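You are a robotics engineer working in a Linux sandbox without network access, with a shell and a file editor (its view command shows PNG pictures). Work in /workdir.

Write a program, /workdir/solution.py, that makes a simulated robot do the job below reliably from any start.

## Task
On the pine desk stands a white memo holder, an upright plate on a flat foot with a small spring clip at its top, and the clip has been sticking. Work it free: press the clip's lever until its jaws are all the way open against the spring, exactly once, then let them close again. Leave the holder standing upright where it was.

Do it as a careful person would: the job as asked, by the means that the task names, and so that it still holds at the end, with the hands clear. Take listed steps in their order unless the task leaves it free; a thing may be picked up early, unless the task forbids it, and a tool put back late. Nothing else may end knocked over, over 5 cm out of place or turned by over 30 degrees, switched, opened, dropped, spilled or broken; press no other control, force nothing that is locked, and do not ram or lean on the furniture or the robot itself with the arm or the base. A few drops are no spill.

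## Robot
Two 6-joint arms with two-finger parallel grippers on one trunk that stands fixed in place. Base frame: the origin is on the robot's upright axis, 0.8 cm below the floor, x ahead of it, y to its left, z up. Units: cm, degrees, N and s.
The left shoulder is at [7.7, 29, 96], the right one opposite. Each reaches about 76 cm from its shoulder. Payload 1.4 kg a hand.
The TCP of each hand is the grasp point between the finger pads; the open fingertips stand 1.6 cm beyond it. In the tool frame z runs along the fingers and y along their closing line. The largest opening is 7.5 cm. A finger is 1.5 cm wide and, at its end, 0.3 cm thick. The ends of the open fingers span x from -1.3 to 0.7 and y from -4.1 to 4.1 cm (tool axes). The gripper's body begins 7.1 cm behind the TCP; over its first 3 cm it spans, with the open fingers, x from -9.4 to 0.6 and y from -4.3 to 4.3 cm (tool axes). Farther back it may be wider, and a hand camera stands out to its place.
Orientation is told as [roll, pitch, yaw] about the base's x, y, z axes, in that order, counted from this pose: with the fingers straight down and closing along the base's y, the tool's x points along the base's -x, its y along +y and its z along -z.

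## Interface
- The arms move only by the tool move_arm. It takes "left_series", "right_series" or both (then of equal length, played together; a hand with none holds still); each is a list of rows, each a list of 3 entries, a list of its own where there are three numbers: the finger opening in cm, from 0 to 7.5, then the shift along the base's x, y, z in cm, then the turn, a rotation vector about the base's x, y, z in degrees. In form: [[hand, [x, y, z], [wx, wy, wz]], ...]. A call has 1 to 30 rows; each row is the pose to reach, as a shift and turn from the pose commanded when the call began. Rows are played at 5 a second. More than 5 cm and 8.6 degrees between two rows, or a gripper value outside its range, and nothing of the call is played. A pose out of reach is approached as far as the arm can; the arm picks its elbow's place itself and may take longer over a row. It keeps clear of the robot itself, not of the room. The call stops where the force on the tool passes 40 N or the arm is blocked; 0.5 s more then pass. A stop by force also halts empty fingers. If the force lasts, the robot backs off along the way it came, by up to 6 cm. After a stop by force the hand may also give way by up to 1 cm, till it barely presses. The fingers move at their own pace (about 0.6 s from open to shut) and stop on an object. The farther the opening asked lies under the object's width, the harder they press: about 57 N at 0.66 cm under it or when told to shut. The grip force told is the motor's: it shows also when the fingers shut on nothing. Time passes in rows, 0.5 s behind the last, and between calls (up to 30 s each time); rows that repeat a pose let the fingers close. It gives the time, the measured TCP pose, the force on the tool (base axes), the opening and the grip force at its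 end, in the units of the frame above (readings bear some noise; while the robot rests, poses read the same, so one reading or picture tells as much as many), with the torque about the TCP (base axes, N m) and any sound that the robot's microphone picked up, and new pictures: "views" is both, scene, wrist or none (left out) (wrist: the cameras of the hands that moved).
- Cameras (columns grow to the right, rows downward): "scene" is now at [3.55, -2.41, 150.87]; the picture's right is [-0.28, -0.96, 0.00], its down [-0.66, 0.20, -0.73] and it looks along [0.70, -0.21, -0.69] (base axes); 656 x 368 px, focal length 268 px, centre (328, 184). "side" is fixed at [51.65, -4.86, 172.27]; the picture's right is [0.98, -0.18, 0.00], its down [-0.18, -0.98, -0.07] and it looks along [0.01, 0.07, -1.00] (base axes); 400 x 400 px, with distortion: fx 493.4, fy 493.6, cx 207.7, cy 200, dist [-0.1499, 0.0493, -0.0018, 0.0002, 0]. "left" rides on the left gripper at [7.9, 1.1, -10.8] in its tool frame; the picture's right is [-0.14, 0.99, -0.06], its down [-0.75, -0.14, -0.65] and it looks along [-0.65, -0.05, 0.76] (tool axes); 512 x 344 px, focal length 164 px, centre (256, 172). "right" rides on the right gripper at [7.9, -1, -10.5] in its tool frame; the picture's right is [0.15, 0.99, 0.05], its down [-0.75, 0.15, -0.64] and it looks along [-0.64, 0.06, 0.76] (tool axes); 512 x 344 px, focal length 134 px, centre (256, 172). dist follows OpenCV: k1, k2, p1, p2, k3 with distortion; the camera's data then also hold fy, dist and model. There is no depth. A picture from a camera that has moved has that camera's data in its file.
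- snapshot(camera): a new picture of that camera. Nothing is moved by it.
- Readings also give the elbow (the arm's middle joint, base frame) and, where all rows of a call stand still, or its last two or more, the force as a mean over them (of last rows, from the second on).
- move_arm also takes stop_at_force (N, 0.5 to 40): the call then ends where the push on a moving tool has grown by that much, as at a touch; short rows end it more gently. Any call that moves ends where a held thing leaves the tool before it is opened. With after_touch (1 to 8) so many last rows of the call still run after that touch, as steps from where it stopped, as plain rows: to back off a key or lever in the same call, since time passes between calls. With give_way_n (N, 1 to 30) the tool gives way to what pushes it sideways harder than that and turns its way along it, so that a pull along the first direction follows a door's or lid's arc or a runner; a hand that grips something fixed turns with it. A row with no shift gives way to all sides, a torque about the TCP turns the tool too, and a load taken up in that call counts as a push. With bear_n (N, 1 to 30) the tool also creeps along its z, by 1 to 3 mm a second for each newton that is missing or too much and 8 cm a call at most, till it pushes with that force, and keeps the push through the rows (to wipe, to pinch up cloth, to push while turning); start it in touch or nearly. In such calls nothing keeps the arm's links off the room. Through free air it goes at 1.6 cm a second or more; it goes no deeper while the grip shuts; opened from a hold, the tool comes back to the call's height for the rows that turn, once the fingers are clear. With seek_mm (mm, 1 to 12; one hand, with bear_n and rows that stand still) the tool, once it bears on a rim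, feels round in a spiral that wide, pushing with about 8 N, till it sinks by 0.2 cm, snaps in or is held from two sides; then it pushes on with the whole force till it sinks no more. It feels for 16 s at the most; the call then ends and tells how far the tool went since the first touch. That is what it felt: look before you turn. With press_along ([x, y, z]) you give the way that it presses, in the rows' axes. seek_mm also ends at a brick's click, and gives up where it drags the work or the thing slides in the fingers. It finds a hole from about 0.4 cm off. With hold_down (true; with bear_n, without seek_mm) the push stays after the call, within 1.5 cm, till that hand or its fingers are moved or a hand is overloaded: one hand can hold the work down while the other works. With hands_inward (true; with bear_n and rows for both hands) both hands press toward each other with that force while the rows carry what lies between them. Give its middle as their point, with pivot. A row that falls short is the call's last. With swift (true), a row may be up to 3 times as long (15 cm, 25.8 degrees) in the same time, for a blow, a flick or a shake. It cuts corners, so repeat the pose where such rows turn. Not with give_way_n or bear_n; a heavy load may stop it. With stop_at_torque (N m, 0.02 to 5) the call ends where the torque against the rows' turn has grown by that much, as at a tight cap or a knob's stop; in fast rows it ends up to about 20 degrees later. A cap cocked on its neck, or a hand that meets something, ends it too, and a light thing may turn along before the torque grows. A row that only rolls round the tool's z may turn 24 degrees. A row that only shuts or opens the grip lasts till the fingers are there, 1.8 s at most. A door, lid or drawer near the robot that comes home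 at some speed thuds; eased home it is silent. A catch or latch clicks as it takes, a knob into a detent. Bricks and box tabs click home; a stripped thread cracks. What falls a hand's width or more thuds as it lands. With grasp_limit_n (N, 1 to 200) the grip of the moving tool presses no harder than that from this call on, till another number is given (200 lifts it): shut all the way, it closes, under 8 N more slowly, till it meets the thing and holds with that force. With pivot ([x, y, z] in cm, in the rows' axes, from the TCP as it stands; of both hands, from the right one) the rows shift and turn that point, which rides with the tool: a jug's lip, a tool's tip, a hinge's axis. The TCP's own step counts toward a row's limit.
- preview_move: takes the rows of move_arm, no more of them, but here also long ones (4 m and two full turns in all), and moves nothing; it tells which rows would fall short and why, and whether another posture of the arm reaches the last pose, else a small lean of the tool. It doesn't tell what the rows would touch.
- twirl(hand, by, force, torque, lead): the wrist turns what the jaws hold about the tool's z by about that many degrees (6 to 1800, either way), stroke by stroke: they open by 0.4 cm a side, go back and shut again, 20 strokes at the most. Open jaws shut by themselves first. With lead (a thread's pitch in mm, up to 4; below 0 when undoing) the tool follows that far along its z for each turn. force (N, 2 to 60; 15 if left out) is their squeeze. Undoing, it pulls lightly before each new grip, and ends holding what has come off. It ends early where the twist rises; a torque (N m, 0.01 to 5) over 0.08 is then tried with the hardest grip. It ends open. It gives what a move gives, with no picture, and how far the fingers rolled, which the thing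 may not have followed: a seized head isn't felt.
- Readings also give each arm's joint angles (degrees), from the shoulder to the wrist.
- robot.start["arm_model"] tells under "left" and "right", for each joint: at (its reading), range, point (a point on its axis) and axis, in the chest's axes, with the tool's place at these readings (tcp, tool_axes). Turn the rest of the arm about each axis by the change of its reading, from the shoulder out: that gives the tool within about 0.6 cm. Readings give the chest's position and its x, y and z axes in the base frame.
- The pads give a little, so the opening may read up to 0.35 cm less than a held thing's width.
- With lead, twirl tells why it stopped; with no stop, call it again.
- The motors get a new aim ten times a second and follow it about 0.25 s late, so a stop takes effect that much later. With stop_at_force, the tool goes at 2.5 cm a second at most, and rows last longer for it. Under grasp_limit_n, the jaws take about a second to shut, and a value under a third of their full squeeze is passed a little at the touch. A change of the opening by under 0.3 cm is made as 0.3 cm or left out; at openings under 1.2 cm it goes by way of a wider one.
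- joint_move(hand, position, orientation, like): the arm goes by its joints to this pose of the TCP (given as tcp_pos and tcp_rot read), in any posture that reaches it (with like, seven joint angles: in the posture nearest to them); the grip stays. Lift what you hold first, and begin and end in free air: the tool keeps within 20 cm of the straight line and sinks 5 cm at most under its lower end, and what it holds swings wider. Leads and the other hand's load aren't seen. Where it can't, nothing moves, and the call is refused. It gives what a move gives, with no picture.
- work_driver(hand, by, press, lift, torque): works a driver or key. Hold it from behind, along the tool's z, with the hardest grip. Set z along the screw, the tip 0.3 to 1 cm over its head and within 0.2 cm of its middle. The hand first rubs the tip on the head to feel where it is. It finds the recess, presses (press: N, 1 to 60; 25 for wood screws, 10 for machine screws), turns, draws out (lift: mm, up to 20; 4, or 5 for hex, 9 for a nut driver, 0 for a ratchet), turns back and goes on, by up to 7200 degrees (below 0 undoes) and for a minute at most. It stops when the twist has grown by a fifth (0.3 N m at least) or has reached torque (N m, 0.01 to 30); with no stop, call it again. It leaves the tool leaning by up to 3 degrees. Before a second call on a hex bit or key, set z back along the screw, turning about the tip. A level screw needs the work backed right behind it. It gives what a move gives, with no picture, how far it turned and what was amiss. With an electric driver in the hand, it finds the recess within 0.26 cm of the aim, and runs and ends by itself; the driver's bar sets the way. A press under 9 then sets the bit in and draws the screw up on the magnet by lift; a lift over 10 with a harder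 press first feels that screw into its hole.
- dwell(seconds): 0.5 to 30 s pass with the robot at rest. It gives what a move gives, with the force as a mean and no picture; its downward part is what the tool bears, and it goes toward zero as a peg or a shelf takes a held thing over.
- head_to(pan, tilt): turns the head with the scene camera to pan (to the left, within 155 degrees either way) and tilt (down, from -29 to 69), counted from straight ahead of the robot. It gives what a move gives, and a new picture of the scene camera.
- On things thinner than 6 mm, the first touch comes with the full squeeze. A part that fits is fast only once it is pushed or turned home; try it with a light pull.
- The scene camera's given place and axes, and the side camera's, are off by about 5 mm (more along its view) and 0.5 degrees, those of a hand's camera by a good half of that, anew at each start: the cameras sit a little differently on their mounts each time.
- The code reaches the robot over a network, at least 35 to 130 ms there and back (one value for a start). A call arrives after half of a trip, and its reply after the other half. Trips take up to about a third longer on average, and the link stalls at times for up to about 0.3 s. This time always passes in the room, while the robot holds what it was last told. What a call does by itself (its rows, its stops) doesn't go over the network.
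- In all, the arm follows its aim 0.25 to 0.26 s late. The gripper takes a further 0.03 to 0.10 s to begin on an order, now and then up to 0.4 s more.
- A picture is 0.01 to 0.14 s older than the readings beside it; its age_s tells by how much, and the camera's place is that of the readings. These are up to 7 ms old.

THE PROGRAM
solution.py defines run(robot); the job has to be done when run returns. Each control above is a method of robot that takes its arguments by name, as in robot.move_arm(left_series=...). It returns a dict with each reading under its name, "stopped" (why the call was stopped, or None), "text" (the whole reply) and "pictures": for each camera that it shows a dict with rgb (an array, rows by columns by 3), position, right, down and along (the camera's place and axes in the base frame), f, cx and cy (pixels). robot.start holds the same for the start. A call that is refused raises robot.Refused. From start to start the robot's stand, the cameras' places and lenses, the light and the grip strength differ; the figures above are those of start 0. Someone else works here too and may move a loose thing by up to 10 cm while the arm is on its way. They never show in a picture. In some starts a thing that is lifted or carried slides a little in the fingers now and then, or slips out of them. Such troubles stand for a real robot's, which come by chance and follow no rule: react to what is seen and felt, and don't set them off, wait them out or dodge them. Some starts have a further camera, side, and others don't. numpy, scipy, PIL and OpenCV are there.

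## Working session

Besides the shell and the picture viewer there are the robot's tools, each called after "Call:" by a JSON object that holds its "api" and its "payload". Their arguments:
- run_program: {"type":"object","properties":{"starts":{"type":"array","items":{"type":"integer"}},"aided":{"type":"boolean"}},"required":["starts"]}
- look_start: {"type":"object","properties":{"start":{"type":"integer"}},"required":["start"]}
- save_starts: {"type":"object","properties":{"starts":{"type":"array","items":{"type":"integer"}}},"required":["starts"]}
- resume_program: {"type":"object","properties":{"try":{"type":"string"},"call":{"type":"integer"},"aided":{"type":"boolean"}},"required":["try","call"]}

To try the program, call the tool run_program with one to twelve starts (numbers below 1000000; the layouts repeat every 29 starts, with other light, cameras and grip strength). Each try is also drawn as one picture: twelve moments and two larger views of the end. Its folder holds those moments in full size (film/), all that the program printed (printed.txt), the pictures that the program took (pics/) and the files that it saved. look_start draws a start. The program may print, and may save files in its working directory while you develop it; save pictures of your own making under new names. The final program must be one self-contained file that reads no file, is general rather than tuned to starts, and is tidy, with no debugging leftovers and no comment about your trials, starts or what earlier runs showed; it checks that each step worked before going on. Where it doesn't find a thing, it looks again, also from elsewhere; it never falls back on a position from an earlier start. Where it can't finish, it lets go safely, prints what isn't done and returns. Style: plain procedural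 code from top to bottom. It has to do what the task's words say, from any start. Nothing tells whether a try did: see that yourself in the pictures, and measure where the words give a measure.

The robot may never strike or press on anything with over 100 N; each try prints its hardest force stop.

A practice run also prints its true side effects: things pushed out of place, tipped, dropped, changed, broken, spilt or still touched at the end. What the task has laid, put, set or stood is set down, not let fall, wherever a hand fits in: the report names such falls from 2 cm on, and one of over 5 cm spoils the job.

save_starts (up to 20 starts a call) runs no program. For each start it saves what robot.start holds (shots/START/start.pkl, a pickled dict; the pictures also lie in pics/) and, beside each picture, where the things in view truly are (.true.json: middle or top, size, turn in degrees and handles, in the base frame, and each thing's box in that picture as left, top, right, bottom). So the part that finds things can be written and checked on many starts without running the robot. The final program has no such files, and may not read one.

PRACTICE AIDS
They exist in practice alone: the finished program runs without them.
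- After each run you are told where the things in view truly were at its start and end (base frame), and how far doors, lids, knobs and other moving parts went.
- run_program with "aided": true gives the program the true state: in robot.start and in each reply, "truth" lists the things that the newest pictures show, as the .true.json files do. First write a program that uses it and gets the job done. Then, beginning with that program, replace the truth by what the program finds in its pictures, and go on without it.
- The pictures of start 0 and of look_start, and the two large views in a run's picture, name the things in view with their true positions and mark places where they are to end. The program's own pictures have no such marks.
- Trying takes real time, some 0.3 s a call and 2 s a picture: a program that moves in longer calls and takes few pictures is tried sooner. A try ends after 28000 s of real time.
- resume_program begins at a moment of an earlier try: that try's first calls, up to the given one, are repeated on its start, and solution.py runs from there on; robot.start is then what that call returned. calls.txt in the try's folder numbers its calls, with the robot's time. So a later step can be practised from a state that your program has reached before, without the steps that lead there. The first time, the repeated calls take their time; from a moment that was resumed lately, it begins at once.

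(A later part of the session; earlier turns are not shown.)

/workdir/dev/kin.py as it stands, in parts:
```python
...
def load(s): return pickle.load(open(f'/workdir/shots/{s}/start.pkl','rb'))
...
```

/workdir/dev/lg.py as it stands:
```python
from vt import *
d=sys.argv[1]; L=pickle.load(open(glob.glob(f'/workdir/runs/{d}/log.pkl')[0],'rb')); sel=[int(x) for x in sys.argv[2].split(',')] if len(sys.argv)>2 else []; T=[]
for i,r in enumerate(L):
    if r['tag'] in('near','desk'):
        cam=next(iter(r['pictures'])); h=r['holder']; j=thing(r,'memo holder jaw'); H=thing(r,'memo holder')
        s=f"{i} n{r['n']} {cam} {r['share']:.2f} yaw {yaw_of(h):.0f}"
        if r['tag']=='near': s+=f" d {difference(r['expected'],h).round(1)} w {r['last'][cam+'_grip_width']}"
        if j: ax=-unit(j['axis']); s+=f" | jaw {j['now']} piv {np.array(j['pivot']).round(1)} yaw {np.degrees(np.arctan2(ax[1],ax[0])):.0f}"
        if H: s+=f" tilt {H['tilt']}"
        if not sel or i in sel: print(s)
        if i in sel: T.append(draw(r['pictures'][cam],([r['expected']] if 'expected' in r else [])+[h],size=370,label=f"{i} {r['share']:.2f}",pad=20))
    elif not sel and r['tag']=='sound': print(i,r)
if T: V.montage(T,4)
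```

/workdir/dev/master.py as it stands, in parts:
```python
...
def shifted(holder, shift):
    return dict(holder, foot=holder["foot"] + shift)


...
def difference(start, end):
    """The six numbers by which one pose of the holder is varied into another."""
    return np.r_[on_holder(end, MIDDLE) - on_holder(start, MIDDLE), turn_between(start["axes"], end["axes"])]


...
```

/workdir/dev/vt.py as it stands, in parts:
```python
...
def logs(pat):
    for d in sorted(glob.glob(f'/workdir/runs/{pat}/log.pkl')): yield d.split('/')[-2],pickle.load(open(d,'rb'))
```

Call:
{"api": "run_program", "payload": {"starts": [203568,46,104,133], "aided": true}}

```text
start 203568: the program ran to its end; ended at 125 s after 81 calls; force stops 0; side effects: none; picture: runs/027_start203568/film.png
truly, at the start (base frame, cm): memo holder jaw middle [63.1, -2.8, 88.5], turned to -0.0 degrees (shut 0.0, open 25.0); blue phone stand back rest middle [54.2, -30.6, 79.4], turned to 27.0 degrees (shut 10.0, open 84.0); blue phone stand middle [54.2, -30.7, 75.4], turned -174.0 degrees; mouse middle [41.4, -43.9, 76.8], turned -154.0 degrees; mouse pad middle [41.4, -42.9, 74.9], turned -179.0 degrees; mouse left button middle [43.6, -46.0, 77.8], slid to -0.0 (shut 0.0, open 0.2); mouse right button middle [41.6, -46.9, 77.8], slid to -0.0 (shut 0.0, open 0.2); memo holder middle [64.0, -2.9, 81.6], turned -99.0 degrees; pine desk right first drawer middle [33.8, -38.8, 63.7], slid to 0.0 (shut 0.0, open 40.0); answering machine page key middle [59.6, -40.5, 78.2], slid to -0.0 (shut 0.0, open 0.2); keyboard number pad three key middle [65.2, -29.5, 76.7], slid to -0.0 (shut 0.0, open 0.3); keyboard number pad zero key middle [66.9, -25.6, 76.7], slid to -0.0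 (shut 0.0, open 0.3)
truly, at the end (base frame, cm): memo holder jaw middle [63.5, -2.1, 88.5], turned to -0.0 degrees (shut 0.0, open 25.0); blue phone stand back rest middle [54.2, -30.6, 79.4], turned to 27.0 degrees (shut 10.0, open 84.0); mouse middle [41.4, -43.9, 76.8], turned -154.0 degrees; blue phone stand middle [54.2, -30.7, 75.4], turned -174.0 degrees; mouse left button middle [43.6, -46.0, 77.8], slid to -0.0 (shut 0.0, open 0.2); mouse pad middle [41.4, -42.9, 74.9], turned -179.0 degrees; mouse right button middle [41.6, -46.9, 77.8], slid to -0.0 (shut 0.0, open 0.2); answering machine page key middle [59.6, -40.5, 78.2], slid to -0.0 (shut 0.0, open 0.2); cordless phone end key middle [63.5, -44.2, 85.5], slid to -0.0 (shut 0.0, open 0.1); answering machine erase key middle [61.9, -39.2, 78.2], slid to -0.0 (shut 0.0, open 0.2); cordless phone call key middle [65.4, -43.0, 85.5], slid to -0.0 (shut 0.0, open 0.1); answering machine play key middle [64.1, -37.9, 78.2], slid to -0.0 (shut 0.0, open 0.2); keyboard number pad three key middle [65.2, -29.5, 76.7], slid to -0.0 (shut 0.0, open 0.3); cordless phone middle [65.0, -44.6, 83.7], turned -150.0 degrees; keyboard number pad two key middle [66.6, -28.3, 76.7], slid to -0.0 (shut 0.0, open 0.3); keyboard number pad six key middle [66.4, -31.0, 76.7], slid to -0.0 (shut 0.0, open 0.3)
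truly, parts that move: memo holder jaw turns from 0 (shut) to 25 (open) degrees: -0 at the start, -0 to 25 on the way, -0 at the end; blue phone stand back rest turns from 10 (shut) to 84 (open) degrees: 27 at the start, 27 to 27 on the way, 27 at the end; mouse left button slides from 0 (shut) to 2 (open) mm: -0 at the start, -0 to -0 on the way, -0 at the end; mouse right button slides from 0 (shut) to 2 (open) mm: -0 at the start, -0 to -0 on the way, -0 at the end; pine desk right first drawer slides from 0 (shut) to 400 (open) mm: 0 at the start, 0 to 0 on the way, 0 at the end; answering machine page key slides from 0 (shut) to 2 (open) mm: -0 at the start, -0 to -0 on the way, -0 at the end; keyboard number pad three key slides from 0 (shut) to 3 (open) mm: -0 at the start, -0 to -0 on the way, -0 at the end; keyboard number pad zero key slides from 0 (shut) to 3 (open) mm: -0 at the start, -0 to -0 on the way, -0 at the end
Done.
[off [0.1 0.1 0.1]] [plan right 20.0 0 [-0. -5.] 30] [finger [ 0.1 -0.   0.6] 30] [grip 2.4 3.7 1.42] 1:0.3/5.9/0.1/x-0.1 3:4.1/10.3/-0.0 5:12.9/20.5/-0.1 7:18.8/26.4/-0.1 <thud> 10:25.0/32.3/-0.1 13:25.0/34.4/-0.2 16:25.0/32.9/-0.2 19:25.0/33.5/-0.2/x-0.1 [shut -1] [ 0.3  0.7 -0.3] min share 0.7

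start 46: the program ran to its end; ended at 123 s after 87 calls; force stops 0; side effects: none; picture: runs/027_start46/film.png
truly, at the start (base frame, cm): memo holder jaw middle [63.1, -2.8, 88.5], turned to -0.0 degrees (shut 0.0, open 25.0); address book middle [30.7, -54.5, 75.3], turned -135.0 degrees; mouse right button middle [41.6, -47.0, 77.8], slid to -0.0 (shut 0.0, open 0.2); mouse middle [41.4, -43.9, 76.8], turned -154.0 degrees; mouse left button middle [43.6, -46.0, 77.8], slid to -0.0 (shut 0.0, open 0.2); mouse pad middle [41.4, -42.9, 74.9], turned -179.0 degrees; memo pad middle [39.5, -63.0, 77.5], turned -146.0 degrees; postcard box middle [39.6, -62.7, 75.9], turned -136.0 degrees; pencil middle [41.3, -71.9, 83.4], turned -141.0 degrees; ballpoint pen middle [47.2, -67.3, 81.9], turned -140.0 degrees; marker middle [43.0, -71.1, 82.0], turned -141.0 degrees; ballpoint pen middle [48.4, -66.3, 82.0], turned -140.0 degrees; wire basket middle [46.7, -71.1, 80.5], turned -140.0 degrees; blue phone stand back rest middle [54.1, -30.7, 79.4], turned to 27.0 degrees (shut 10.0, open 84.0); pine desk right first drawer middle [33.8, -38.8, 63.7], slid to 0.0 (shut 0.0, open 40.0); memo holder middle [64.0, -3.0, 81.6], turned -99.0 degrees
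truly, at the end (base frame, cm): memo holder jaw middle [63.6, -2.4, 88.5], turned to -0.0 degrees (shut 0.0, open 25.0); blue phone stand back rest middle [54.1, -30.7, 79.4], turned to 27.0 degrees (shut 10.0, open 84.0); mouse middle [41.4, -43.9, 76.8], turned -154.0 degrees; blue phone stand middle [54.1, -30.7, 75.4], turned -174.0 degrees; mouse left button middle [43.6, -46.0, 77.8], slid to -0.0 (shut 0.0, open 0.2); mouse pad middle [41.4, -42.9, 74.9], turned -179.0 degrees; mouse right button middle [41.6, -47.0, 77.8], slid to -0.0 (shut 0.0, open 0.2); answering machine page key middle [59.6, -40.6, 78.2], slid to -0.0 (shut 0.0, open 0.2); cordless phone end key middle [63.5, -44.2, 85.5], slid to -0.0 (shut 0.0, open 0.1); answering machine erase key middle [61.9, -39.2, 78.2], slid to -0.0 (shut 0.0, open 0.2); answering machine play key middle [64.1, -37.9, 78.2], slid to -0.0 (shut 0.0, open 0.2); keyboard number pad three key middle [65.2, -29.6, 76.7], slid to -0.0 (shut 0.0, open 0.3); cordless phone middle [65.0, -44.6, 83.7], turned -150.0 degrees; keyboard number pad two key middle [66.6, -28.3, 76.7], slid to -0.0 (shut 0.0, open 0.3); keyboard number pad six key middle [66.4, -31.0, 76.7], slid to -0.0 (shut 0.0, open 0.3); keyboard number pad zero key middle [66.8, -25.7, 76.7], slid to -0.0 (shut 0.0, open 0.3)
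truly, parts that move: memo holder jaw turns from 0 (shut) to 25 (open) degrees: -0 at the start, -0 to 25 on the way, -0 at the end; mouse right button slides from 0 (shut) to 2 (open) mm: -0 at the start, -0 to -0 on the way, -0 at the end; mouse left button slides from 0 (shut) to 2 (open) mm: -0 at the start, -0 to -0 on the way, -0 at the end; blue phone stand back rest turns from 10 (shut) to 84 (open) degrees: 27 at the start, 27 to 27 on the way, 27 at the end; pine desk right first drawer slides from 0 (shut) to 400 (open) mm: 0 at the start, 0 to 0 on the way, 0 at the end; answering machine page key slides from 0 (shut) to 2 (open) mm: -0 at the start, -0 to -0 on the way, -0 at the end; answering machine erase key slides from 0 (shut) to 2 (open) mm: -0 at the start, -0 to -0 on the way, -0 at the end; answering machine play key slides from 0 (shut) to 2 (open) mm: -0 at the start, -0 to -0 on the way, -0 at the end
Done.
[off [-0.3  0.   0.6]] [plan right 20.0 0 [-0. -5.] 30] [finger [-0.2 -0.2  0.8] 30] [grip 3.0 3.5 0.7] 1:-0.0/6.6/-0.1/x-0.2 3:3.7/13.1/-0.1 5:9.3/19.4/-0.1 7:16.4/26.8/-0.1 <thud> 10:25.0/35.6/-0.1 13:25.0/35.4/-0.1 16:25.0/36.0/-0.2 19:25.0/36.4/-0.2/x-0.1 [shut 0] [0.4 0.4 1. ] min share 0.77

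start 104: the program ran to its end; ended at 159 s after 105 calls; force stops 0; side effects: none; picture: runs/027_start104/film.png
truly, at the start (base frame, cm): memo holder jaw middle [63.1, -2.8, 88.5], turned to -0.0 degrees (shut 0.0, open 25.0); memo holder middle [64.0, -3.0, 81.6], turned -99.0 degrees; blue phone stand back rest middle [54.1, -30.7, 79.4], turned to 27.0 degrees (shut 10.0, open 84.0); blue phone stand middle [54.1, -30.7, 75.4], turned -174.0 degrees; mouse middle [41.4, -43.9, 76.8], turned -154.0 degrees; mouse pad middle [41.4, -42.9, 74.9], turned -179.0 degrees
truly, at the end (base frame, cm): memo holder jaw middle [63.1, -3.0, 88.5], turned to -0.0 degrees (shut 0.0, open 25.0); blue phone stand back rest middle [54.1, -30.7, 79.4], turned to 27.0 degrees (shut 10.0, open 84.0); mouse middle [41.4, -43.9, 76.8], turned -154.0 degrees; blue phone stand middle [54.1, -30.7, 75.4], turned -174.0 degrees; mouse left button middle [43.6, -46.0, 77.8], slid to -0.0 (shut 0.0, open 0.2); mouse pad middle [41.4, -42.9, 74.9], turned -179.0 degrees; mouse right button middle [41.6, -47.0, 77.8], slid to -0.0 (shut 0.0, open 0.2); answering machine page key middle [59.6, -40.6, 78.2], slid to -0.0 (shut 0.0, open 0.2); cordless phone end key middle [63.5, -44.2, 85.5], slid to -0.0 (shut 0.0, open 0.1); answering machine erase key middle [61.9, -39.2, 78.2], slid to -0.0 (shut 0.0, open 0.2); cordless phone call key middle [65.4, -43.1, 85.5], slid to -0.0 (shut 0.0, open 0.1); answering machine play key middle [64.1, -37.9, 78.2], slid to -0.0 (shut 0.0, open 0.2); keyboard number pad three key middle [65.2, -29.6, 76.7], slid to -0.0 (shut 0.0, open 0.3); cordless phone middle [65.0, -44.6, 83.7], turned -150.0 degrees; keyboard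 number pad two key middle [66.6, -28.3, 76.7], slid to -0.0 (shut 0.0, open 0.3); keyboard number pad six key middle [66.4, -31.0, 76.7], slid to -0.0 (shut 0.0, open 0.3)
truly, parts that move: memo holder jaw turns from 0 (shut) to 25 (open) degrees: -0 at the start, -0 to 25 on the way, -0 at the end; blue phone stand back rest turns from 10 (shut) to 84 (open) degrees: 27 at the start, 27 to 27 on the way, 27 at the end; mouse left button slides from 0 (shut) to 2 (open) mm: -0 at the start, -0 to -0 on the way, -0 at the end; mouse right button slides from 0 (shut) to 2 (open) mm: -0 at the start, -0 to -0 on the way, -0 at the end; answering machine page key slides from 0 (shut) to 2 (open) mm: -0 at the start, -0 to -0 on the way, -0 at the end; cordless phone end key slides from 0 (shut) to 1 (open) mm: -0 at the start, -0 to -0 on the way, -0 at the end; answering machine erase key slides from 0 (shut) to 2 (open) mm: -0 at the start, -0 to -0 on the way, -0 at the end; cordless phone call key slides from 0 (shut) to 1 (open) mm: -0 at the start, -0 to -0 on the way, -0 at the end
Trouble: the right hand does not see the holder where it should be
Done.
[off [-0.5 -0.2  0.5]] [off [-0.5 -0.2  0.4]] [plan right 20.0 0 [-0. -5.] 30] [finger [-0.3 -0.1  0.7] 30] [grip 3.0 3.4 0.64] 1:0.4/2.8/-0.0/x-0.2 3:6.9/9.5/0.0 5:12.2/16.4/0.0 7:16.8/20.1/-0.0 <thud> 10:25.0/27.3/-0.1 13:25.0/29.3/-0.1 16:25.0/28.6/-0.1 19:25.0/29.2/-0.1/x-0.2 [shut 0] [-0.1 -0.2 -0. ] min share 0.59

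start 133: the program ran to its end; ended at 128 s after 87 calls; force stops 0; side effects: none; picture: runs/027_start133/film.png
truly, at the start (base frame, cm): memo holder jaw middle [63.1, -2.8, 88.5], turned to -0.0 degrees (shut 0.0, open 25.0); blue phone stand back rest middle [54.2, -30.6, 79.4], turned to 27.0 degrees (shut 10.0, open 84.0); blue phone stand middle [54.2, -30.7, 75.4], turned -174.0 degrees; mouse middle [41.4, -43.9, 76.8], turned -154.0 degrees; mouse pad middle [41.4, -42.9, 74.9], turned -179.0 degrees; mouse left button middle [43.6, -46.0, 77.8], slid to -0.0 (shut 0.0, open 0.2); mouse right button middle [41.6, -46.9, 77.8], slid to -0.0 (shut 0.0, open 0.2); memo holder middle [64.0, -2.9, 81.6], turned -99.0 degrees; pine desk right first drawer middle [33.8, -38.8, 63.7], slid to 0.0 (shut 0.0, open 40.0); answering machine page key middle [59.6, -40.5, 78.2], slid to -0.0 (shut 0.0, open 0.2); keyboard number pad three key middle [65.2, -29.5, 76.7], slid to -0.0 (shut 0.0, open 0.3); keyboard number pad zero key middle [66.9, -25.6, 76.7], slid to -0.0 (shut 0.0, open 0.3)
truly, at the end (base frame, cm): memo holder jaw middle [63.4, -2.7, 88.5], turned to -0.0 degrees (shut 0.0, open 25.0); blue phone stand back rest middle [54.2, -30.6, 79.4], turned to 27.0 degrees (shut 10.0, open 84.0); mouse middle [41.4, -43.9, 76.8], turned -154.0 degrees; blue phone stand middle [54.2, -30.7, 75.4], turned -174.0 degrees; mouse left button middle [43.6, -46.0, 77.8], slid to -0.0 (shut 0.0, open 0.2); mouse pad middle [41.4, -42.9, 74.9], turned -179.0 degrees; mouse right button middle [41.6, -46.9, 77.8], slid to -0.0 (shut 0.0, open 0.2); answering machine page key middle [59.6, -40.5, 78.2], slid to -0.0 (shut 0.0,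 open 0.2); cordless phone end key middle [63.5, -44.2, 85.5], slid to -0.0 (shut 0.0, open 0.1); answering machine erase key middle [61.9, -39.2, 78.2], slid to -0.0 (shut 0.0, open 0.2); cordless phone three key middle [63.2, -44.3, 83.5], slid to -0.0 (shut 0.0, open 0.1); cordless phone call key middle [65.4, -43.0, 85.5], slid to -0.0 (shut 0.0, open 0.1); cordless phone six key middle [63.2, -44.3, 82.2], slid to -0.0 (shut 0.0, open 0.1); answering machine play key middle [64.1, -37.9, 78.2], slid to -0.0 (shut 0.0, open 0.2); keyboard number pad three key middle [65.2, -29.5, 76.7], slid to -0.0 (shut 0.0, open 0.3); cordless phone middle [65.0, -44.6, 83.7], turned -150.0 degrees
truly, parts that move: memo holder jaw turns from 0 (shut) to 25 (open) degrees: -0 at the start, -0 to 25 on the way, -0 at the end; blue phone stand back rest turns from 10 (shut) to 84 (open) degrees: 27 at the start, 27 to 27 on the way, 27 at the end; mouse left button slides from 0 (shut) to 2 (open) mm: -0 at the start, -0 to -0 on the way, -0 at the end; mouse right button slides from 0 (shut) to 2 (open) mm: -0 at the start, -0 to -0 on the way, -0 at the end; pine desk right first drawer slides from 0 (shut) to 400 (open) mm: 0 at the start, 0 to 0 on the way, 0 at the end; answering machine page key slides from 0 (shut) to 2 (open) mm: -0 at the start, -0 to -0 on the way, -0 at the end; keyboard number pad three key slides from 0 (shut) to 3 (open) mm: -0 at the start, -0 to -0 on the way, -0 at the end; keyboard number pad zero key slides from 0 (shut) to 3 (open) mm: -0 at the start, -0 to -0 on the way, -0 at the end
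Done.
[off [-0.   0.   0.7]] [plan right 20.0 0 [-0. -5.] 30] [finger [-0.3 -0.4  0.4] 30] [grip 2.3 4.0 1.71] 1:-0.0/4.6/-0.0/x-0.1 3:2.8/8.6/-0.1 5:9.2/15.5/-0.1 7:14.4/22.2/-0.1 <thud> 10:24.9/31.3/-0.2 13:25.0/31.2/-0.2 16:25.0/31.7/-0.2 19:25.0/32.2/-0.2/x-0.1 [shut -1] [ 0.3  0.1 -0.2] min share 0.77
```

```bash
cd /workdir/dev && python - <<'E'
import kin
M={}
for n,k in ((7,('desk',[-5,-7,0])),(11,('desk',[7,6,0])),(13,('near1',[-3,4,0])),(10,('near2',[-3,-2.5,0]))):
    M[kin.load(n)['left_tcp_pos'][0]]=k
open('inject.py','w').write(f'''
_FAULTS={M!r}
_F=[None]; _C={{'desk':0,'near':0}}
_survey=survey
def survey(rig):
    h=_survey(rig); _C['desk']+=1
    x=rig['robot'].start['left_tcp_pos'][0]; _F[0]=_FAULTS[min(_FAULTS,key=lambda k:abs(k-x))]
    if _F[0][0]=='desk' and _C['desk']==1: OUT.append('FAULT'+str(_F[0])); return shifted(h,np.array(_F[0][1]))
    return h
_see=see
def see(rig,*a,**k):
    h=_see(rig,*a,**k); _C['near']+=1
    if _F[0][0]=='near%d'%_C['near']: OUT.append('FAULT'+str(_F[0])); return shifted(h,np.array(_F[0][1]))
    return h
''')
print(M)
E
cat master.py devlog.py inject.py > ../solution.py; python mock.py 7 | cut -c1-200
```

```text
{30.17: ('desk', [-5, -7, 0]), 28.85: ('desk', [7, 6, 0]), 30.39: ('near1', [-3, 4, 0]), 26.01: ('near2', [-3, -2.5, 0])}
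Not done: the jaws were not seen shut again; the holder was not seen standing where it stood
FAULT('desk', [-5, -7, 0]) [off [-0. -0. -0.]] [plan left 25.0 0 [  0. -20.] 25] [finger [ 0. -0. -0.] 25] [grip 2.5 3.4 0.92] 1:-0.0/4.9/0.0/x-0.0 3:-0.0/14.3/0.1 5:-0.0/22.9/0.1 7:-0.0/30.4/0.2 10:-
ok 7 211 calls 979 rows
```

Call:
{"api": "run_program", "payload": {"starts": [7,11,13,10], "aided": true}}

```text
start 7: the program ran to its end; ended at 147 s after 96 calls; force stops 0; side effects: none; picture: runs/028_start7/film.png
truly, at the start (base frame, cm): memo holder jaw middle [65.3, 1.8, 89.8], turned to -0.0 degrees (shut 0.0, open 25.0); blue phone stand back rest middle [56.8, -26.3, 80.2], turned to 27.0 degrees (shut 10.0, open 84.0); blue phone stand middle [56.9, -26.3, 76.1], turned -110.0 degrees; mouse middle [48.1, -39.2, 77.5], turned -135.0 degrees; mouse pad middle [47.7, -38.2, 75.6], turned -160.0 degrees; mouse left button middle [50.9, -40.4, 78.4], slid to -0.0 (shut 0.0, open 0.2); mouse right button middle [49.3, -41.9, 78.4], slid to -0.0 (shut 0.0, open 0.2); memo holder middle [65.8, 2.6, 82.6], turned -30.0 degrees; pine desk right first drawer middle [37.7, -35.5, 64.4], slid to 0.0 (shut 0.0, open 40.0); answering machine page key middle [63.6, -35.2, 78.9], slid to -0.0 (shut 0.0, open 0.2); address book middle [35.9, -51.4, 76.0], turned -130.0 degrees
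truly, at the end (base frame, cm): memo holder jaw middle [65.9, 1.2, 89.8], turned to -0.0 degrees (shut 0.0, open 25.0); blue phone stand back rest middle [56.8, -26.3, 80.2], turned to 27.0 degrees (shut 10.0, open 84.0); mouse middle [48.1, -39.2, 77.5], turned -135.0 degrees; mouse left button middle [50.9, -40.4, 78.4], slid to -0.0 (shut 0.0, open 0.2); mouse pad middle [47.7, -38.2, 75.6], turned -160.0 degrees; mouse right button middle [49.3, -41.9, 78.4], slid to -0.0 (shut 0.0, open 0.2); blue phone stand middle [56.9, -26.3, 76.1], turned -110.0 degrees; answering machine page key middle [63.6, -35.2, 78.9], slid to -0.0 (shut 0.0, open 0.2); cordless phone end key middle [67.7, -38.5, 86.2], slid to -0.0 (shut 0.0, open 0.1); address book middle [35.9, -51.4, 76.0], turned -130.0 degrees; answering machine erase key middle [65.7, -33.7, 78.9], slid to -0.0 (shut 0.0, open 0.2); cordless phone call key middle [69.5, -37.2, 86.2], slid to -0.0 (shut 0.0, open 0.1); answering machine play key middle [67.8, -32.2, 78.9], slid to -0.0 (shut 0.0, open 0.2); cordless phone middle [69.3, -38.8, 84.4], turned -145.0 degrees; pine desk right first drawer middle [37.7, -35.5, 64.4], slid to 0.0 (shut 0.0, open 40.0); keyboard number pad three key middle [68.2, -23.5, 77.4], slid to -0.0 (shut 0.0, open 0.3)
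truly, parts that move: memo holder jaw turns from 0 (shut) to 25 (open) degrees: -0 at the start, -0 to 25 on the way, -0 at the end; blue phone stand back rest turns from 10 (shut) to 84 (open) degrees: 27 at the start, 27 to 27 on the way, 27 at the end; mouse left button slides from 0 (shut) to 2 (open) mm: -0 at the start, -0 to -0 on the way, -0 at the end; mouse right button slides from 0 (shut) to 2 (open) mm: -0 at the start, -0 to -0 on the way, -0 at the end; pine desk right first drawer slides from 0 (shut) to 400 (open) mm: 0 at the start, 0 to 0 on the way, 0 at the end; answering machine page key slides from 0 (shut) to 2 (open) mm: -0 at the start, -0 to -0 on the way, -0 at the end; cordless phone end key slides from 0 (shut) to 1 (open) mm: -0 at the start, -0 to -0 on the way, -0 at the end; answering machine erase key slides from 0 (shut) to 2 (open) mm: -0 at the start, -0 to -0 on the way, -0 at the end
Done.
FAULT('desk', [-5, -7, 0]) [off [-1.   0.7  0.8]] [plan left 25.0 0 [  0. -20.] 30] [finger [-0.3 -0.   0.3] 30] [grip 3.2 4.3 0.68] 1:0.7/3.1/0.1/x-0.0 3:5.3/8.4/0.1 5:9.9/11.6/0.0 7:15.4/18.1/0.1 <thud> 10:24.1/27.1/-0.0 13:25.0/28.2/-0.0 16:25.0/28.3/-0.0 19:25.0/26.7/-0.0/x0.1 [shut 2] [off [-0.1 -0.1  0.7]] [ 0.6 -0.7 -0.7] min share 0.73

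start 11: the program ran to its end; ended at 195 s after 127 calls; force stops 0; side effects: none; picture: runs/028_start11/film.png
truly, at the start (base frame, cm): memo holder jaw middle [65.3, 8.9, 88.8], turned to -0.0 degrees (shut 0.0, open 25.0); mouse middle [47.4, -31.9, 77.3], turned -126.0 degrees; mouse pad middle [46.9, -31.0, 75.4], turned -151.0 degrees; blue phone stand back rest middle [58.6, -21.8, 80.1], turned to 27.0 degrees (shut 10.0, open 84.0); mouse left button middle [50.4, -32.7, 78.3], slid to -0.0 (shut 0.0, open 0.2); mouse right button middle [49.1, -34.5, 78.3], slid to -0.0 (shut 0.0, open 0.2); memo holder middle [65.2, 9.8, 82.0], turned 6.0 degrees; blue phone stand middle [58.7, -21.9, 75.9], turned -152.0 degrees; pine desk right first drawer middle [39.0, -31.9, 64.1], slid to 0.0 (shut 0.0, open 40.0)
truly, at the end (base frame, cm): memo holder jaw middle [65.4, 9.4, 88.8], turned to -0.0 degrees (shut 0.0, open 25.0); mouse middle [47.4, -31.9, 77.3], turned -126.0 degrees; mouse right button middle [49.1, -34.5, 78.3], slid to -0.0 (shut 0.0, open 0.2); mouse left button middle [50.4, -32.7, 78.3], slid to -0.0 (shut 0.0, open 0.2); mouse pad middle [46.9, -31.0, 75.4], turned -151.0 degrees; blue phone stand back rest middle [58.6, -21.8, 80.1], turned to 27.0 degrees (shut 10.0, open 84.0); blue phone stand middle [58.7, -21.9, 75.9], turned -152.0 degrees; address book middle [38.5, -47.9, 75.8], turned -125.0 degrees; answering machine page key middle [64.8, -29.5, 78.7], slid to -0.0 (shut 0.0, open 0.2); cordless phone end key middle [69.1, -32.4, 86.0], slid to -0.0 (shut 0.0, open 0.1); cordless phone three key middle [68.9, -32.6, 84.0], slid to -0.0 (shut 0.0, open 0.1); cordless phone call key middle [70.8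, -31.0, 86.0], slid to -0.0 (shut 0.0, open 0.1); cordless phone six key middle [68.9, -32.6, 82.6], slid to -0.0 (shut 0.0, open 0.1); answering machine erase key middle [66.8, -27.8, 78.7], slid to -0.0 (shut 0.0, open 0.2); cordless phone two key middle [70.0, -31.7, 84.0], slid to -0.0 (shut 0.0, open 0.1); cordless phone nine key middle [68.9, -32.6, 81.3], slid to -0.0 (shut 0.0, open 0.1)
truly, parts that move: memo holder jaw turns from 0 (shut) to 25 (open) degrees: -0 at the start, -0 to 25 on the way, -0 at the end; blue phone stand back rest turns from 10 (shut) to 84 (open) degrees: 27 at the start, 27 to 27 on the way, 27 at the end; mouse left button slides from 0 (shut) to 2 (open) mm: -0 at the start, -0 to -0 on the way, -0 at the end; mouse right button slides from 0 (shut) to 2 (open) mm: -0 at the start, -0 to -0 on the way, -0 at the end; pine desk right first drawer slides from 0 (shut) to 400 (open) mm: 0 at the start, 0 to 0 on the way, 0 at the end; answering machine page key slides from 0 (shut) to 2 (open) mm: -0 at the start, -0 to -0 on the way, -0 at the end; answering machine erase key slides from 0 (shut) to 2 (open) mm: -0 at the start, -0 to -0 on the way, -0 at the end; answering machine play key slides from 0 (shut) to 2 (open) mm: -0 at the start, -0 to -0 on the way, -0 at the end
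Done.
FAULT('desk', [7, 6, 0]) [off [-0.  -0.2  0.2]] [plan left 25.0 0 [ -0. -45.] 30] [finger [-0.2  0.   0.5] 30] [grip 0.9 4.8 3.23] [grip 3.2 2.6 -0.19] [grip 2.8 2.9 0.36] [grip 2.5 3.5 0.97] 1:-0.0/1.4/-0.2/x-0.2 3:3.1/6.9/-0.2 5:6.8/10.6/-0.2 7:13.8/17.9/-0.3 10:23.6/27.1/-0.2 <thud> 13:24.7/26.7/-0.3 16:25.0/27.3/-0.3 19:25.0/26.4/-0.3/x-0.1 [shut 0] [off [-0.1 -0.2  0.4]] [ 0.1  0.5 -1. ] min share 0.66

start 13: the program ran to its end; ended at 127 s after 81 calls; force stops 0; side effects: none; picture: runs/028_start13/film.png
truly, at the start (base frame, cm): memo holder jaw middle [64.1, 7.6, 89.3], turned to -0.0 degrees (shut 0.0, open 25.0); memo holder middle [64.7, 8.3, 82.5], turned -41.0 degrees; mouse middle [47.2, -33.3, 77.9], turned -152.0 degrees; mouse pad middle [47.2, -32.3, 76.0], turned -177.0 degrees; blue phone stand back rest middle [60.0, -22.8, 80.4], turned to 27.0 degrees (shut 10.0, open 84.0); mouse right button middle [47.6, -36.3, 78.8], slid to -0.0 (shut 0.0, open 0.2); mouse left button middle [49.6, -35.3, 78.8], slid to -0.0 (shut 0.0, open 0.2); blue phone stand middle [60.0, -22.9, 76.4], turned -128.0 degrees
truly, at the end (base frame, cm): memo holder jaw middle [64.5, 7.1, 89.3], turned to -0.0 degrees (shut 0.0, open 25.0); mouse right button middle [47.6, -36.3, 78.8], slid to -0.0 (shut 0.0, open 0.2); mouse middle [47.2, -33.3, 77.9], turned -152.0 degrees; mouse left button middle [49.6, -35.3, 78.8], slid to -0.0 (shut 0.0, open 0.2); mouse pad middle [47.2, -32.3, 76.0], turned -177.0 degrees; blue phone stand back rest middle [60.0, -22.8, 80.4], turned to 27.0 degrees (shut 10.0, open 84.0); address book middle [40.4, -48.7, 76.4], turned -124.0 degrees; blue phone stand middle [60.0, -22.9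, 76.4], turned -128.0 degrees; answering machine page key middle [66.2, -29.6, 79.3], slid to -0.0 (shut 0.0, open 0.2); answering machine erase key middle [68.2, -27.9, 79.3], slid to -0.0 (shut 0.0, open 0.2); pine desk right first drawer middle [40.6, -32.7, 64.7], slid to 0.0 (shut 0.0, open 40.0); cordless phone middle [72.3, -32.6, 84.8], turned -139.0 degrees; answering machine play key middle [70.2, -26.2, 79.3], slid to -0.0 (shut 0.0, open 0.2); memo pad middle [50.7, -55.5, 78.2], turned -135.0 degrees; memo holder middle [65.1, 7.8, 82.5], turned -42.0 degrees; postcard box middle [50.7, -55.1, 76.8], turned -125.0 degrees
truly, parts that move: memo holder jaw turns from 0 (shut) to 25 (open) degrees: -0 at the start, -0 to 25 on the way, -0 at the end; blue phone stand back rest turns from 10 (shut) to 84 (open) degrees: 27 at the start, 27 to 27 on the way, 27 at the end; mouse right button slides from 0 (shut) to 2 (open) mm: -0 at the start, -0 to -0 on the way, -0 at the end; mouse left button slides from 0 (shut) to 2 (open) mm: -0 at the start, -0 to -0 on the way, -0 at the end; answering machine page key slides from 0 (shut) to 2 (open) mm: -0 at the start, -0 to -0 on the way, -0 at the end; answering machine erase key slides from 0 (shut) to 2 (open) mm: -0 at the start, -0 to -0 on the way, -0 at the end; pine desk right first drawer slides from 0 (shut) to 400 (open) mm: 0 at the start, 0 to 0 on the way, 0 at the end; answering machine play key slides from 0 (shut) to 2 (open) mm: -0 at the start, -0 to -0 on the way, -0 at the end
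Done.
[off [ 0.2 -0.1  0.5]] FAULT('near1', [-3, 4, 0]) [plan left 25.0 0 [-0. -5.] 30] [finger [-0.   0.1  0.4] 30] [grip 2.4 3.5 1.07] 1:-0.0/4.2/-0.2/x0.0 3:3.4/6.7/-0.1 5:9.7/14.9/-0.1 7:15.0/18.8/-0.1 <thud> 10:23.5/27.4/-0.3 13:25.0/28.8/-0.4 16:25.0/27.7/-0.4 19:25.0/27.0/-0.3/x0.1 [shut -1] [ 0.3 -0.5 -1.5] min share 0.72

start 10: the program ran to its end; ended at 118 s after 80 calls; force stops 0; side effects: none; picture: runs/028_start10/film.png
truly, at the start (base frame, cm): memo holder jaw middle [68.7, -3.9, 89.6], turned to -0.0 degrees (shut 0.0, open 25.0); mouse middle [46.0, -43.0, 77.7], turned -103.0 degrees; mouse pad middle [45.2, -42.4, 75.8], turned -128.0 degrees; blue phone stand back rest middle [59.0, -32.8, 80.2], turned to 27.0 degrees (shut 10.0, open 84.0); mouse left button middle [49.0, -42.5, 78.6], slid to -0.0 (shut 0.0, open 0.2)
truly, at the end (base frame, cm): memo holder jaw middle [69.2, -3.8, 89.6], turned to -0.0 degrees (shut 0.0, open 25.0); mouse left button middle [49.0, -42.5, 78.6], slid to -0.0 (shut 0.0, open 0.2); mouse middle [46.0, -43.0, 77.7], turned -103.0 degrees; blue phone stand back rest middle [59.0, -32.8, 80.2], turned to 27.0 degrees (shut 10.0, open 84.0); mouse pad middle [45.2, -42.4, 75.8], turned -128.0 degrees; mouse right button middle [48.5, -44.7, 78.6], slid to -0.0 (shut 0.0, open 0.2); blue phone stand middle [59.0, -32.8, 76.2], turned -153.0 degrees; answering machine page key middle [63.8, -42.5, 79.1], slid to -0.0 (shut 0.0, open 0.2); answering machine erase key middle [66.1, -41.2, 79.1], slid to -0.0 (shut 0.0, open 0.2); cordless phone end key middle [67.6, -46.2, 86.4], slid to -0.0 (shut 0.0, open 0.1); pine desk right first drawer middle [38.1, -40.2, 64.5], slid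 to 0.0 (shut 0.0, open 40.0); address book middle [34.7, -55.9, 76.1], turned -136.0 degrees; keyboard number pad three key middle [69.6, -31.6, 77.6], slid to -0.0 (shut 0.0, open 0.3); cordless phone call key middle [69.5, -45.1, 86.4], slid to -0.0 (shut 0.0, open 0.1); answering machine play key middle [68.4, -40.0, 79.1], slid to -0.0 (shut 0.0, open 0.2); keyboard number pad two key middle [71.1, -30.4, 77.6], slid to -0.0 (shut 0.0, open 0.3)
truly, parts that move: memo holder jaw turns from 0 (shut) to 25 (open) degrees: -0 at the start, -0 to 25 on the way, -0 at the end; blue phone stand back rest turns from 10 (shut) to 84 (open) degrees: 27 at the start, 27 to 27 on the way, 27 at the end; mouse left button slides from 0 (shut) to 2 (open) mm: -0 at the start, -0 to -0 on the way, -0 at the end; mouse right button slides from 0 (shut) to 2 (open) mm: -0 at the start, -0 to -0 on the way, -0 at the end; answering machine page key slides from 0 (shut) to 2 (open) mm: -0 at the start, -0 to -0 on the way, -0 at the end; answering machine erase key slides from 0 (shut) to 2 (open) mm: -0 at the start, -0 to -0 on the way, -0 at the end; cordless phone end key slides from 0 (shut) to 1 (open) mm: -0 at the start, -0 to -0 on the way, -0 at the end; pine desk right first drawer slides from 0 (shut) to 400 (open) mm: 0 at the start, 0 to 0 on the way, 0 at the end
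Done.
[off [0.4 0.  0.4]] FAULT('near2', [-3, -2.5, 0]) [plan left 25.0 0 [  0. -15.] 30] [finger [-0.  -0.2  0. ] 30] [grip 1.7 3.4 1.72] 1:3.2/-0.8/0.1/x-0.0 3:8.5/6.8/0.1 5:14.4/14.1/0.1 7:20.2/21.8/0.1 <thud> 10:25.0/27.9/-0.1 13:25.0/28.4/-0.1 16:25.0/27.6/-0.1 19:25.0/27.1/-0.1/x-0.0 [shut -2] [0.5 0.1 1.9] min share 0.76
```

```bash
cd /workdir/dev && python lg.py 028_start11 | head -24 | cut -c1-150
```

```text
1 n2 scene 0.97 yaw 5 | jaw -0.0 piv [65.3  9.  88.4] yaw 6
8 n12 left 0.96 yaw 6 d [-7.2 -5.5 -0.3  2.2  3.8  0.8] w 7.51 | jaw -0.0 piv [65.3  9.  88.4] yaw 6 tilt 0
10 n14 left 0.93 yaw 7 d [ 0.3  0.1 -0.6  0.1 -1.5  0.9] w 7.51 | jaw -0.0 piv [65.3  9.  88.4] yaw 6 tilt 0
13 n17 left 0.82 yaw 7 d [ 0.2 -0.5 -0.   0.5 -0.4 -0.4] w 7.51 | jaw -0.0 piv [65.3  9.  88.4] yaw 6 tilt 0
15 n19 left 0.84 yaw 6 d [-0.  -0.1  0.  -0.2 -0.1 -0.2] w 7.51 | jaw -0.0 piv [65.3  9.  88.4] yaw 6 tilt 0
19 n23 left 0.97 yaw 7 d [-0.  -0.1  0.   0.2 -0.2  0.8] w 0.31 | jaw -0.0 piv [65.3  8.9 88.4] yaw 7 tilt 0
22 n25 left 0.99 yaw -38 d [ 1.1 -0.6  1.6 -1.2 -1.4  0.1] w 0.31 | jaw -0.0 piv [64.5  8.3 88.4] yaw -38 tilt 2
30 n37 right 0.81 yaw -40 d [-0.3  0.   0.2  1.2 -0.6 -2. ] w 0.0 | jaw -0.0 piv [64.5  8.3 88.4] yaw -38 tilt 2
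33 n39 right 0.79 yaw -40 d [-0.2  0.1  0.2  0.3 -0.2 -0.1] w 0.0 | jaw -0.0 piv [64.5  8.3 88.4] yaw -38 tilt 2
37 n42 left 0.92 yaw -38 d [ 0.2  0.3  0.  -1.6  1.2  0.2] w 2.52 | jaw -0.0 piv [64.8  8.7 88.4] yaw -38 tilt 0
40 n45 left 0.87 yaw -38 d [ 0.   0.   0.   0.2 -0.2 -0.1] w 2.52 | jaw -0.0 piv [64.8  8.7 88.4] yaw -38 tilt 0
44 n49 left 0.93 yaw -37 d [ 0.1 -0.   0.1  0.9  0.6  0.1] w 0.31 | jaw -0.0 piv [65.   8.6 88.5] yaw -38 tilt 1
45 n50 right 0.81 yaw -39 d [ 0.3  0.2  0.1 -0.2  2.   0.3] w 0.0 | jaw -0.0 piv [65.   8.6 88.5] yaw -38 tilt 1
49 n53 left 0.88 yaw -36 d [-0.1 -0.1 -0.1 -0.7 -0.7  1.6] w 2.52 | jaw -0.0 piv [64.8  8.6 88.4] yaw -36 tilt 0
52 n56 left 0.89 yaw -36 d [-0.1 -0.2  0.  -0.1 -0.1  0. ] w 2.52 | jaw -0.0 piv [64.8  8.6 88.4] yaw -36 tilt 0
56 n60 left 0.93 yaw -36 d [ 0.1  0.1  0.   0.4 -0.3  0.2] w 0.31 | jaw -0.0 piv [64.9  8.6 88.4] yaw -36 tilt 0
57 n61 right 0.80 yaw -38 d [ 0.   0.  -0.1 -0.4 -0.9  1.9] w 0.0 | jaw -0.0 piv [64.9  8.6 88.4] yaw -36 tilt 0
61 n64 left 0.87 yaw -35 d [ 0.1  0.1 -0.1 -0.3  0.2  0.4] w 2.52 | jaw -0.0 piv [65.   8.7 88.4] yaw -36 tilt 0
63 n66 left 0.90 yaw -35 d [-0.1 -0.1 -0.  -0.   0.1 -0.2] w 2.52 | jaw -0.0 piv [65.   8.7 88.4] yaw -36 tilt 0
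67 n70 left 0.98 yaw -35 d [ 0.  -0.   0.   0.3 -0.1  0.3] w 0.31 | jaw -0.0 piv [64.9  8.7 88.4] yaw -36 tilt 0
68 n71 right 0.79 yaw -37 d [-0.   0.  -0.  -0.1 -0.   0.5] w 0.0 | jaw -0.0 piv [64.9  8.7 88.4] yaw -36 tilt 0
72 n74 right 0.76 yaw -37 d [-0.1 -0.   0.  -0.  -0.3 -0.3] w 0.0 | jaw -0.0 piv [64.9  8.7 88.4] yaw -35 tilt 0
74 n76 right 0.71 yaw -37 d [-0.  -0.   0.1 -0.4 -0.1 -0.1] w 0.0 | jaw -0.0 piv [64.9  8.7 88.4] yaw -35 tilt 0
77 n79 right 0.73 yaw -37 d [-0.  -0.   0.  -0.2  0.   0.3] w 0.0 | jaw -0.0 piv [64.9  8.7 88.4] yaw -35 tilt 0
```

```bash
cd /workdir/dev && cat > slips.py <<'E'
from vt import *
n=0
for name,L in logs('02[1-9]_*'):
    n+=1
    for i,r in enumerate(L):
        if r['tag']=='near':
            cam=next(iter(r['pictures'])); w=r['last'][cam+'_grip_width']
            if 0.1<w<1:
                d=difference(r['expected'],r['holder'])
                if np.linalg.norm(d[:3])>0.7: print(name,i,round(r['share'],2),d.round(1),w)
print(n)
L=pickle.load(open('/workdir/runs/028_start11/log.pkl','rb'))
for i in (18,21): print(L[i]['last']['text'][:700],'\n')
E
python slips.py
```

```text
025_start76 17 0.87 [-0.1 -0.8  0.6  0.2  0.7 -1.1] 0.36
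028_start11 22 0.99 [ 1.1 -0.6  1.6 -1.2 -1.4  0.1] 0.31
028_start7 19 0.97 [-1.1 -0.5  0.  -0.9 -1.1  0.2] 0.34
41
time_s: 31.4
left_tcp_pos: [62.17, 8.74, 84.23]
left_tcp_rot: [-12.2, -63.2, 17.8]
left_contact_force: [-2.0, 1.4, 1.4]
left_mean force: [-2.78, 1.74, 1.56]
left_torque: [-0.01, 0.04, -0.03]
left_grip_width: 0.31
left_grasp_force: 51.7
left_joint angles: [26.7, 47.4, 0.0, 92.0, -19.6, 117.5, 20.9]
left_elbow: [25.1, 20.41, 113.9]
right_tcp_pos: [38.53, -27.0, 100.95]
right_tcp_rot: [0.3, -45.2, 19.1]
right_contact_force: [1.4, -0.1, 1.9]
right_mean force: [1.68, 0.88, 1.59]
right_torque: [-0.01, 0.01, -0.07]
right_grip_width: 7.51
right_grasp_force: 0.1
right_joint angles: [0.1, -17.6, 0.0, 121.4, 32.6, 76.3, -13.6]
right_elbow: [0.01, -30.01, 121.21]
left joints allow a turn about the tool' 

time_s: 37.6
left_tcp_pos: [61.42, 11.46, 82.64]
left_tcp_rot: [-12.4, -60.8, -26.8]
left_contact_force: [-3.1, 1.0, 1.9]
left_mean force: [-4.34, 0.22, 1.48]
left_torque: [-0.05, -0.08, 0.07]
left_grip_width: 0.31
left_grasp_force: 51.9
left_joint angles: [12.1, 47.0, 0.0, 95.3, -20.5, 64.9, -7.9]
left_elbow: [26.8, 25.5, 114.01]
right_tcp_pos: [38.53, -27.0, 100.95]
right_tcp_rot: [0.3, -45.2, 19.1]
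right_contact_force: [2.2, 0.0, 1.6]
right_mean force: [2.03, 0.39, 1.67]
right_torque: [0.03, 0.05, -0.06]
right_grip_width: 7.51
right_grasp_force: 0.2
right_joint angles: [0.1, -17.6, 0.0, 121.4, 32.6, 76.3, -13.6]
right_elbow: [0.01, -30.01, 121.21]
left joints allow a turn about the tool's 
```

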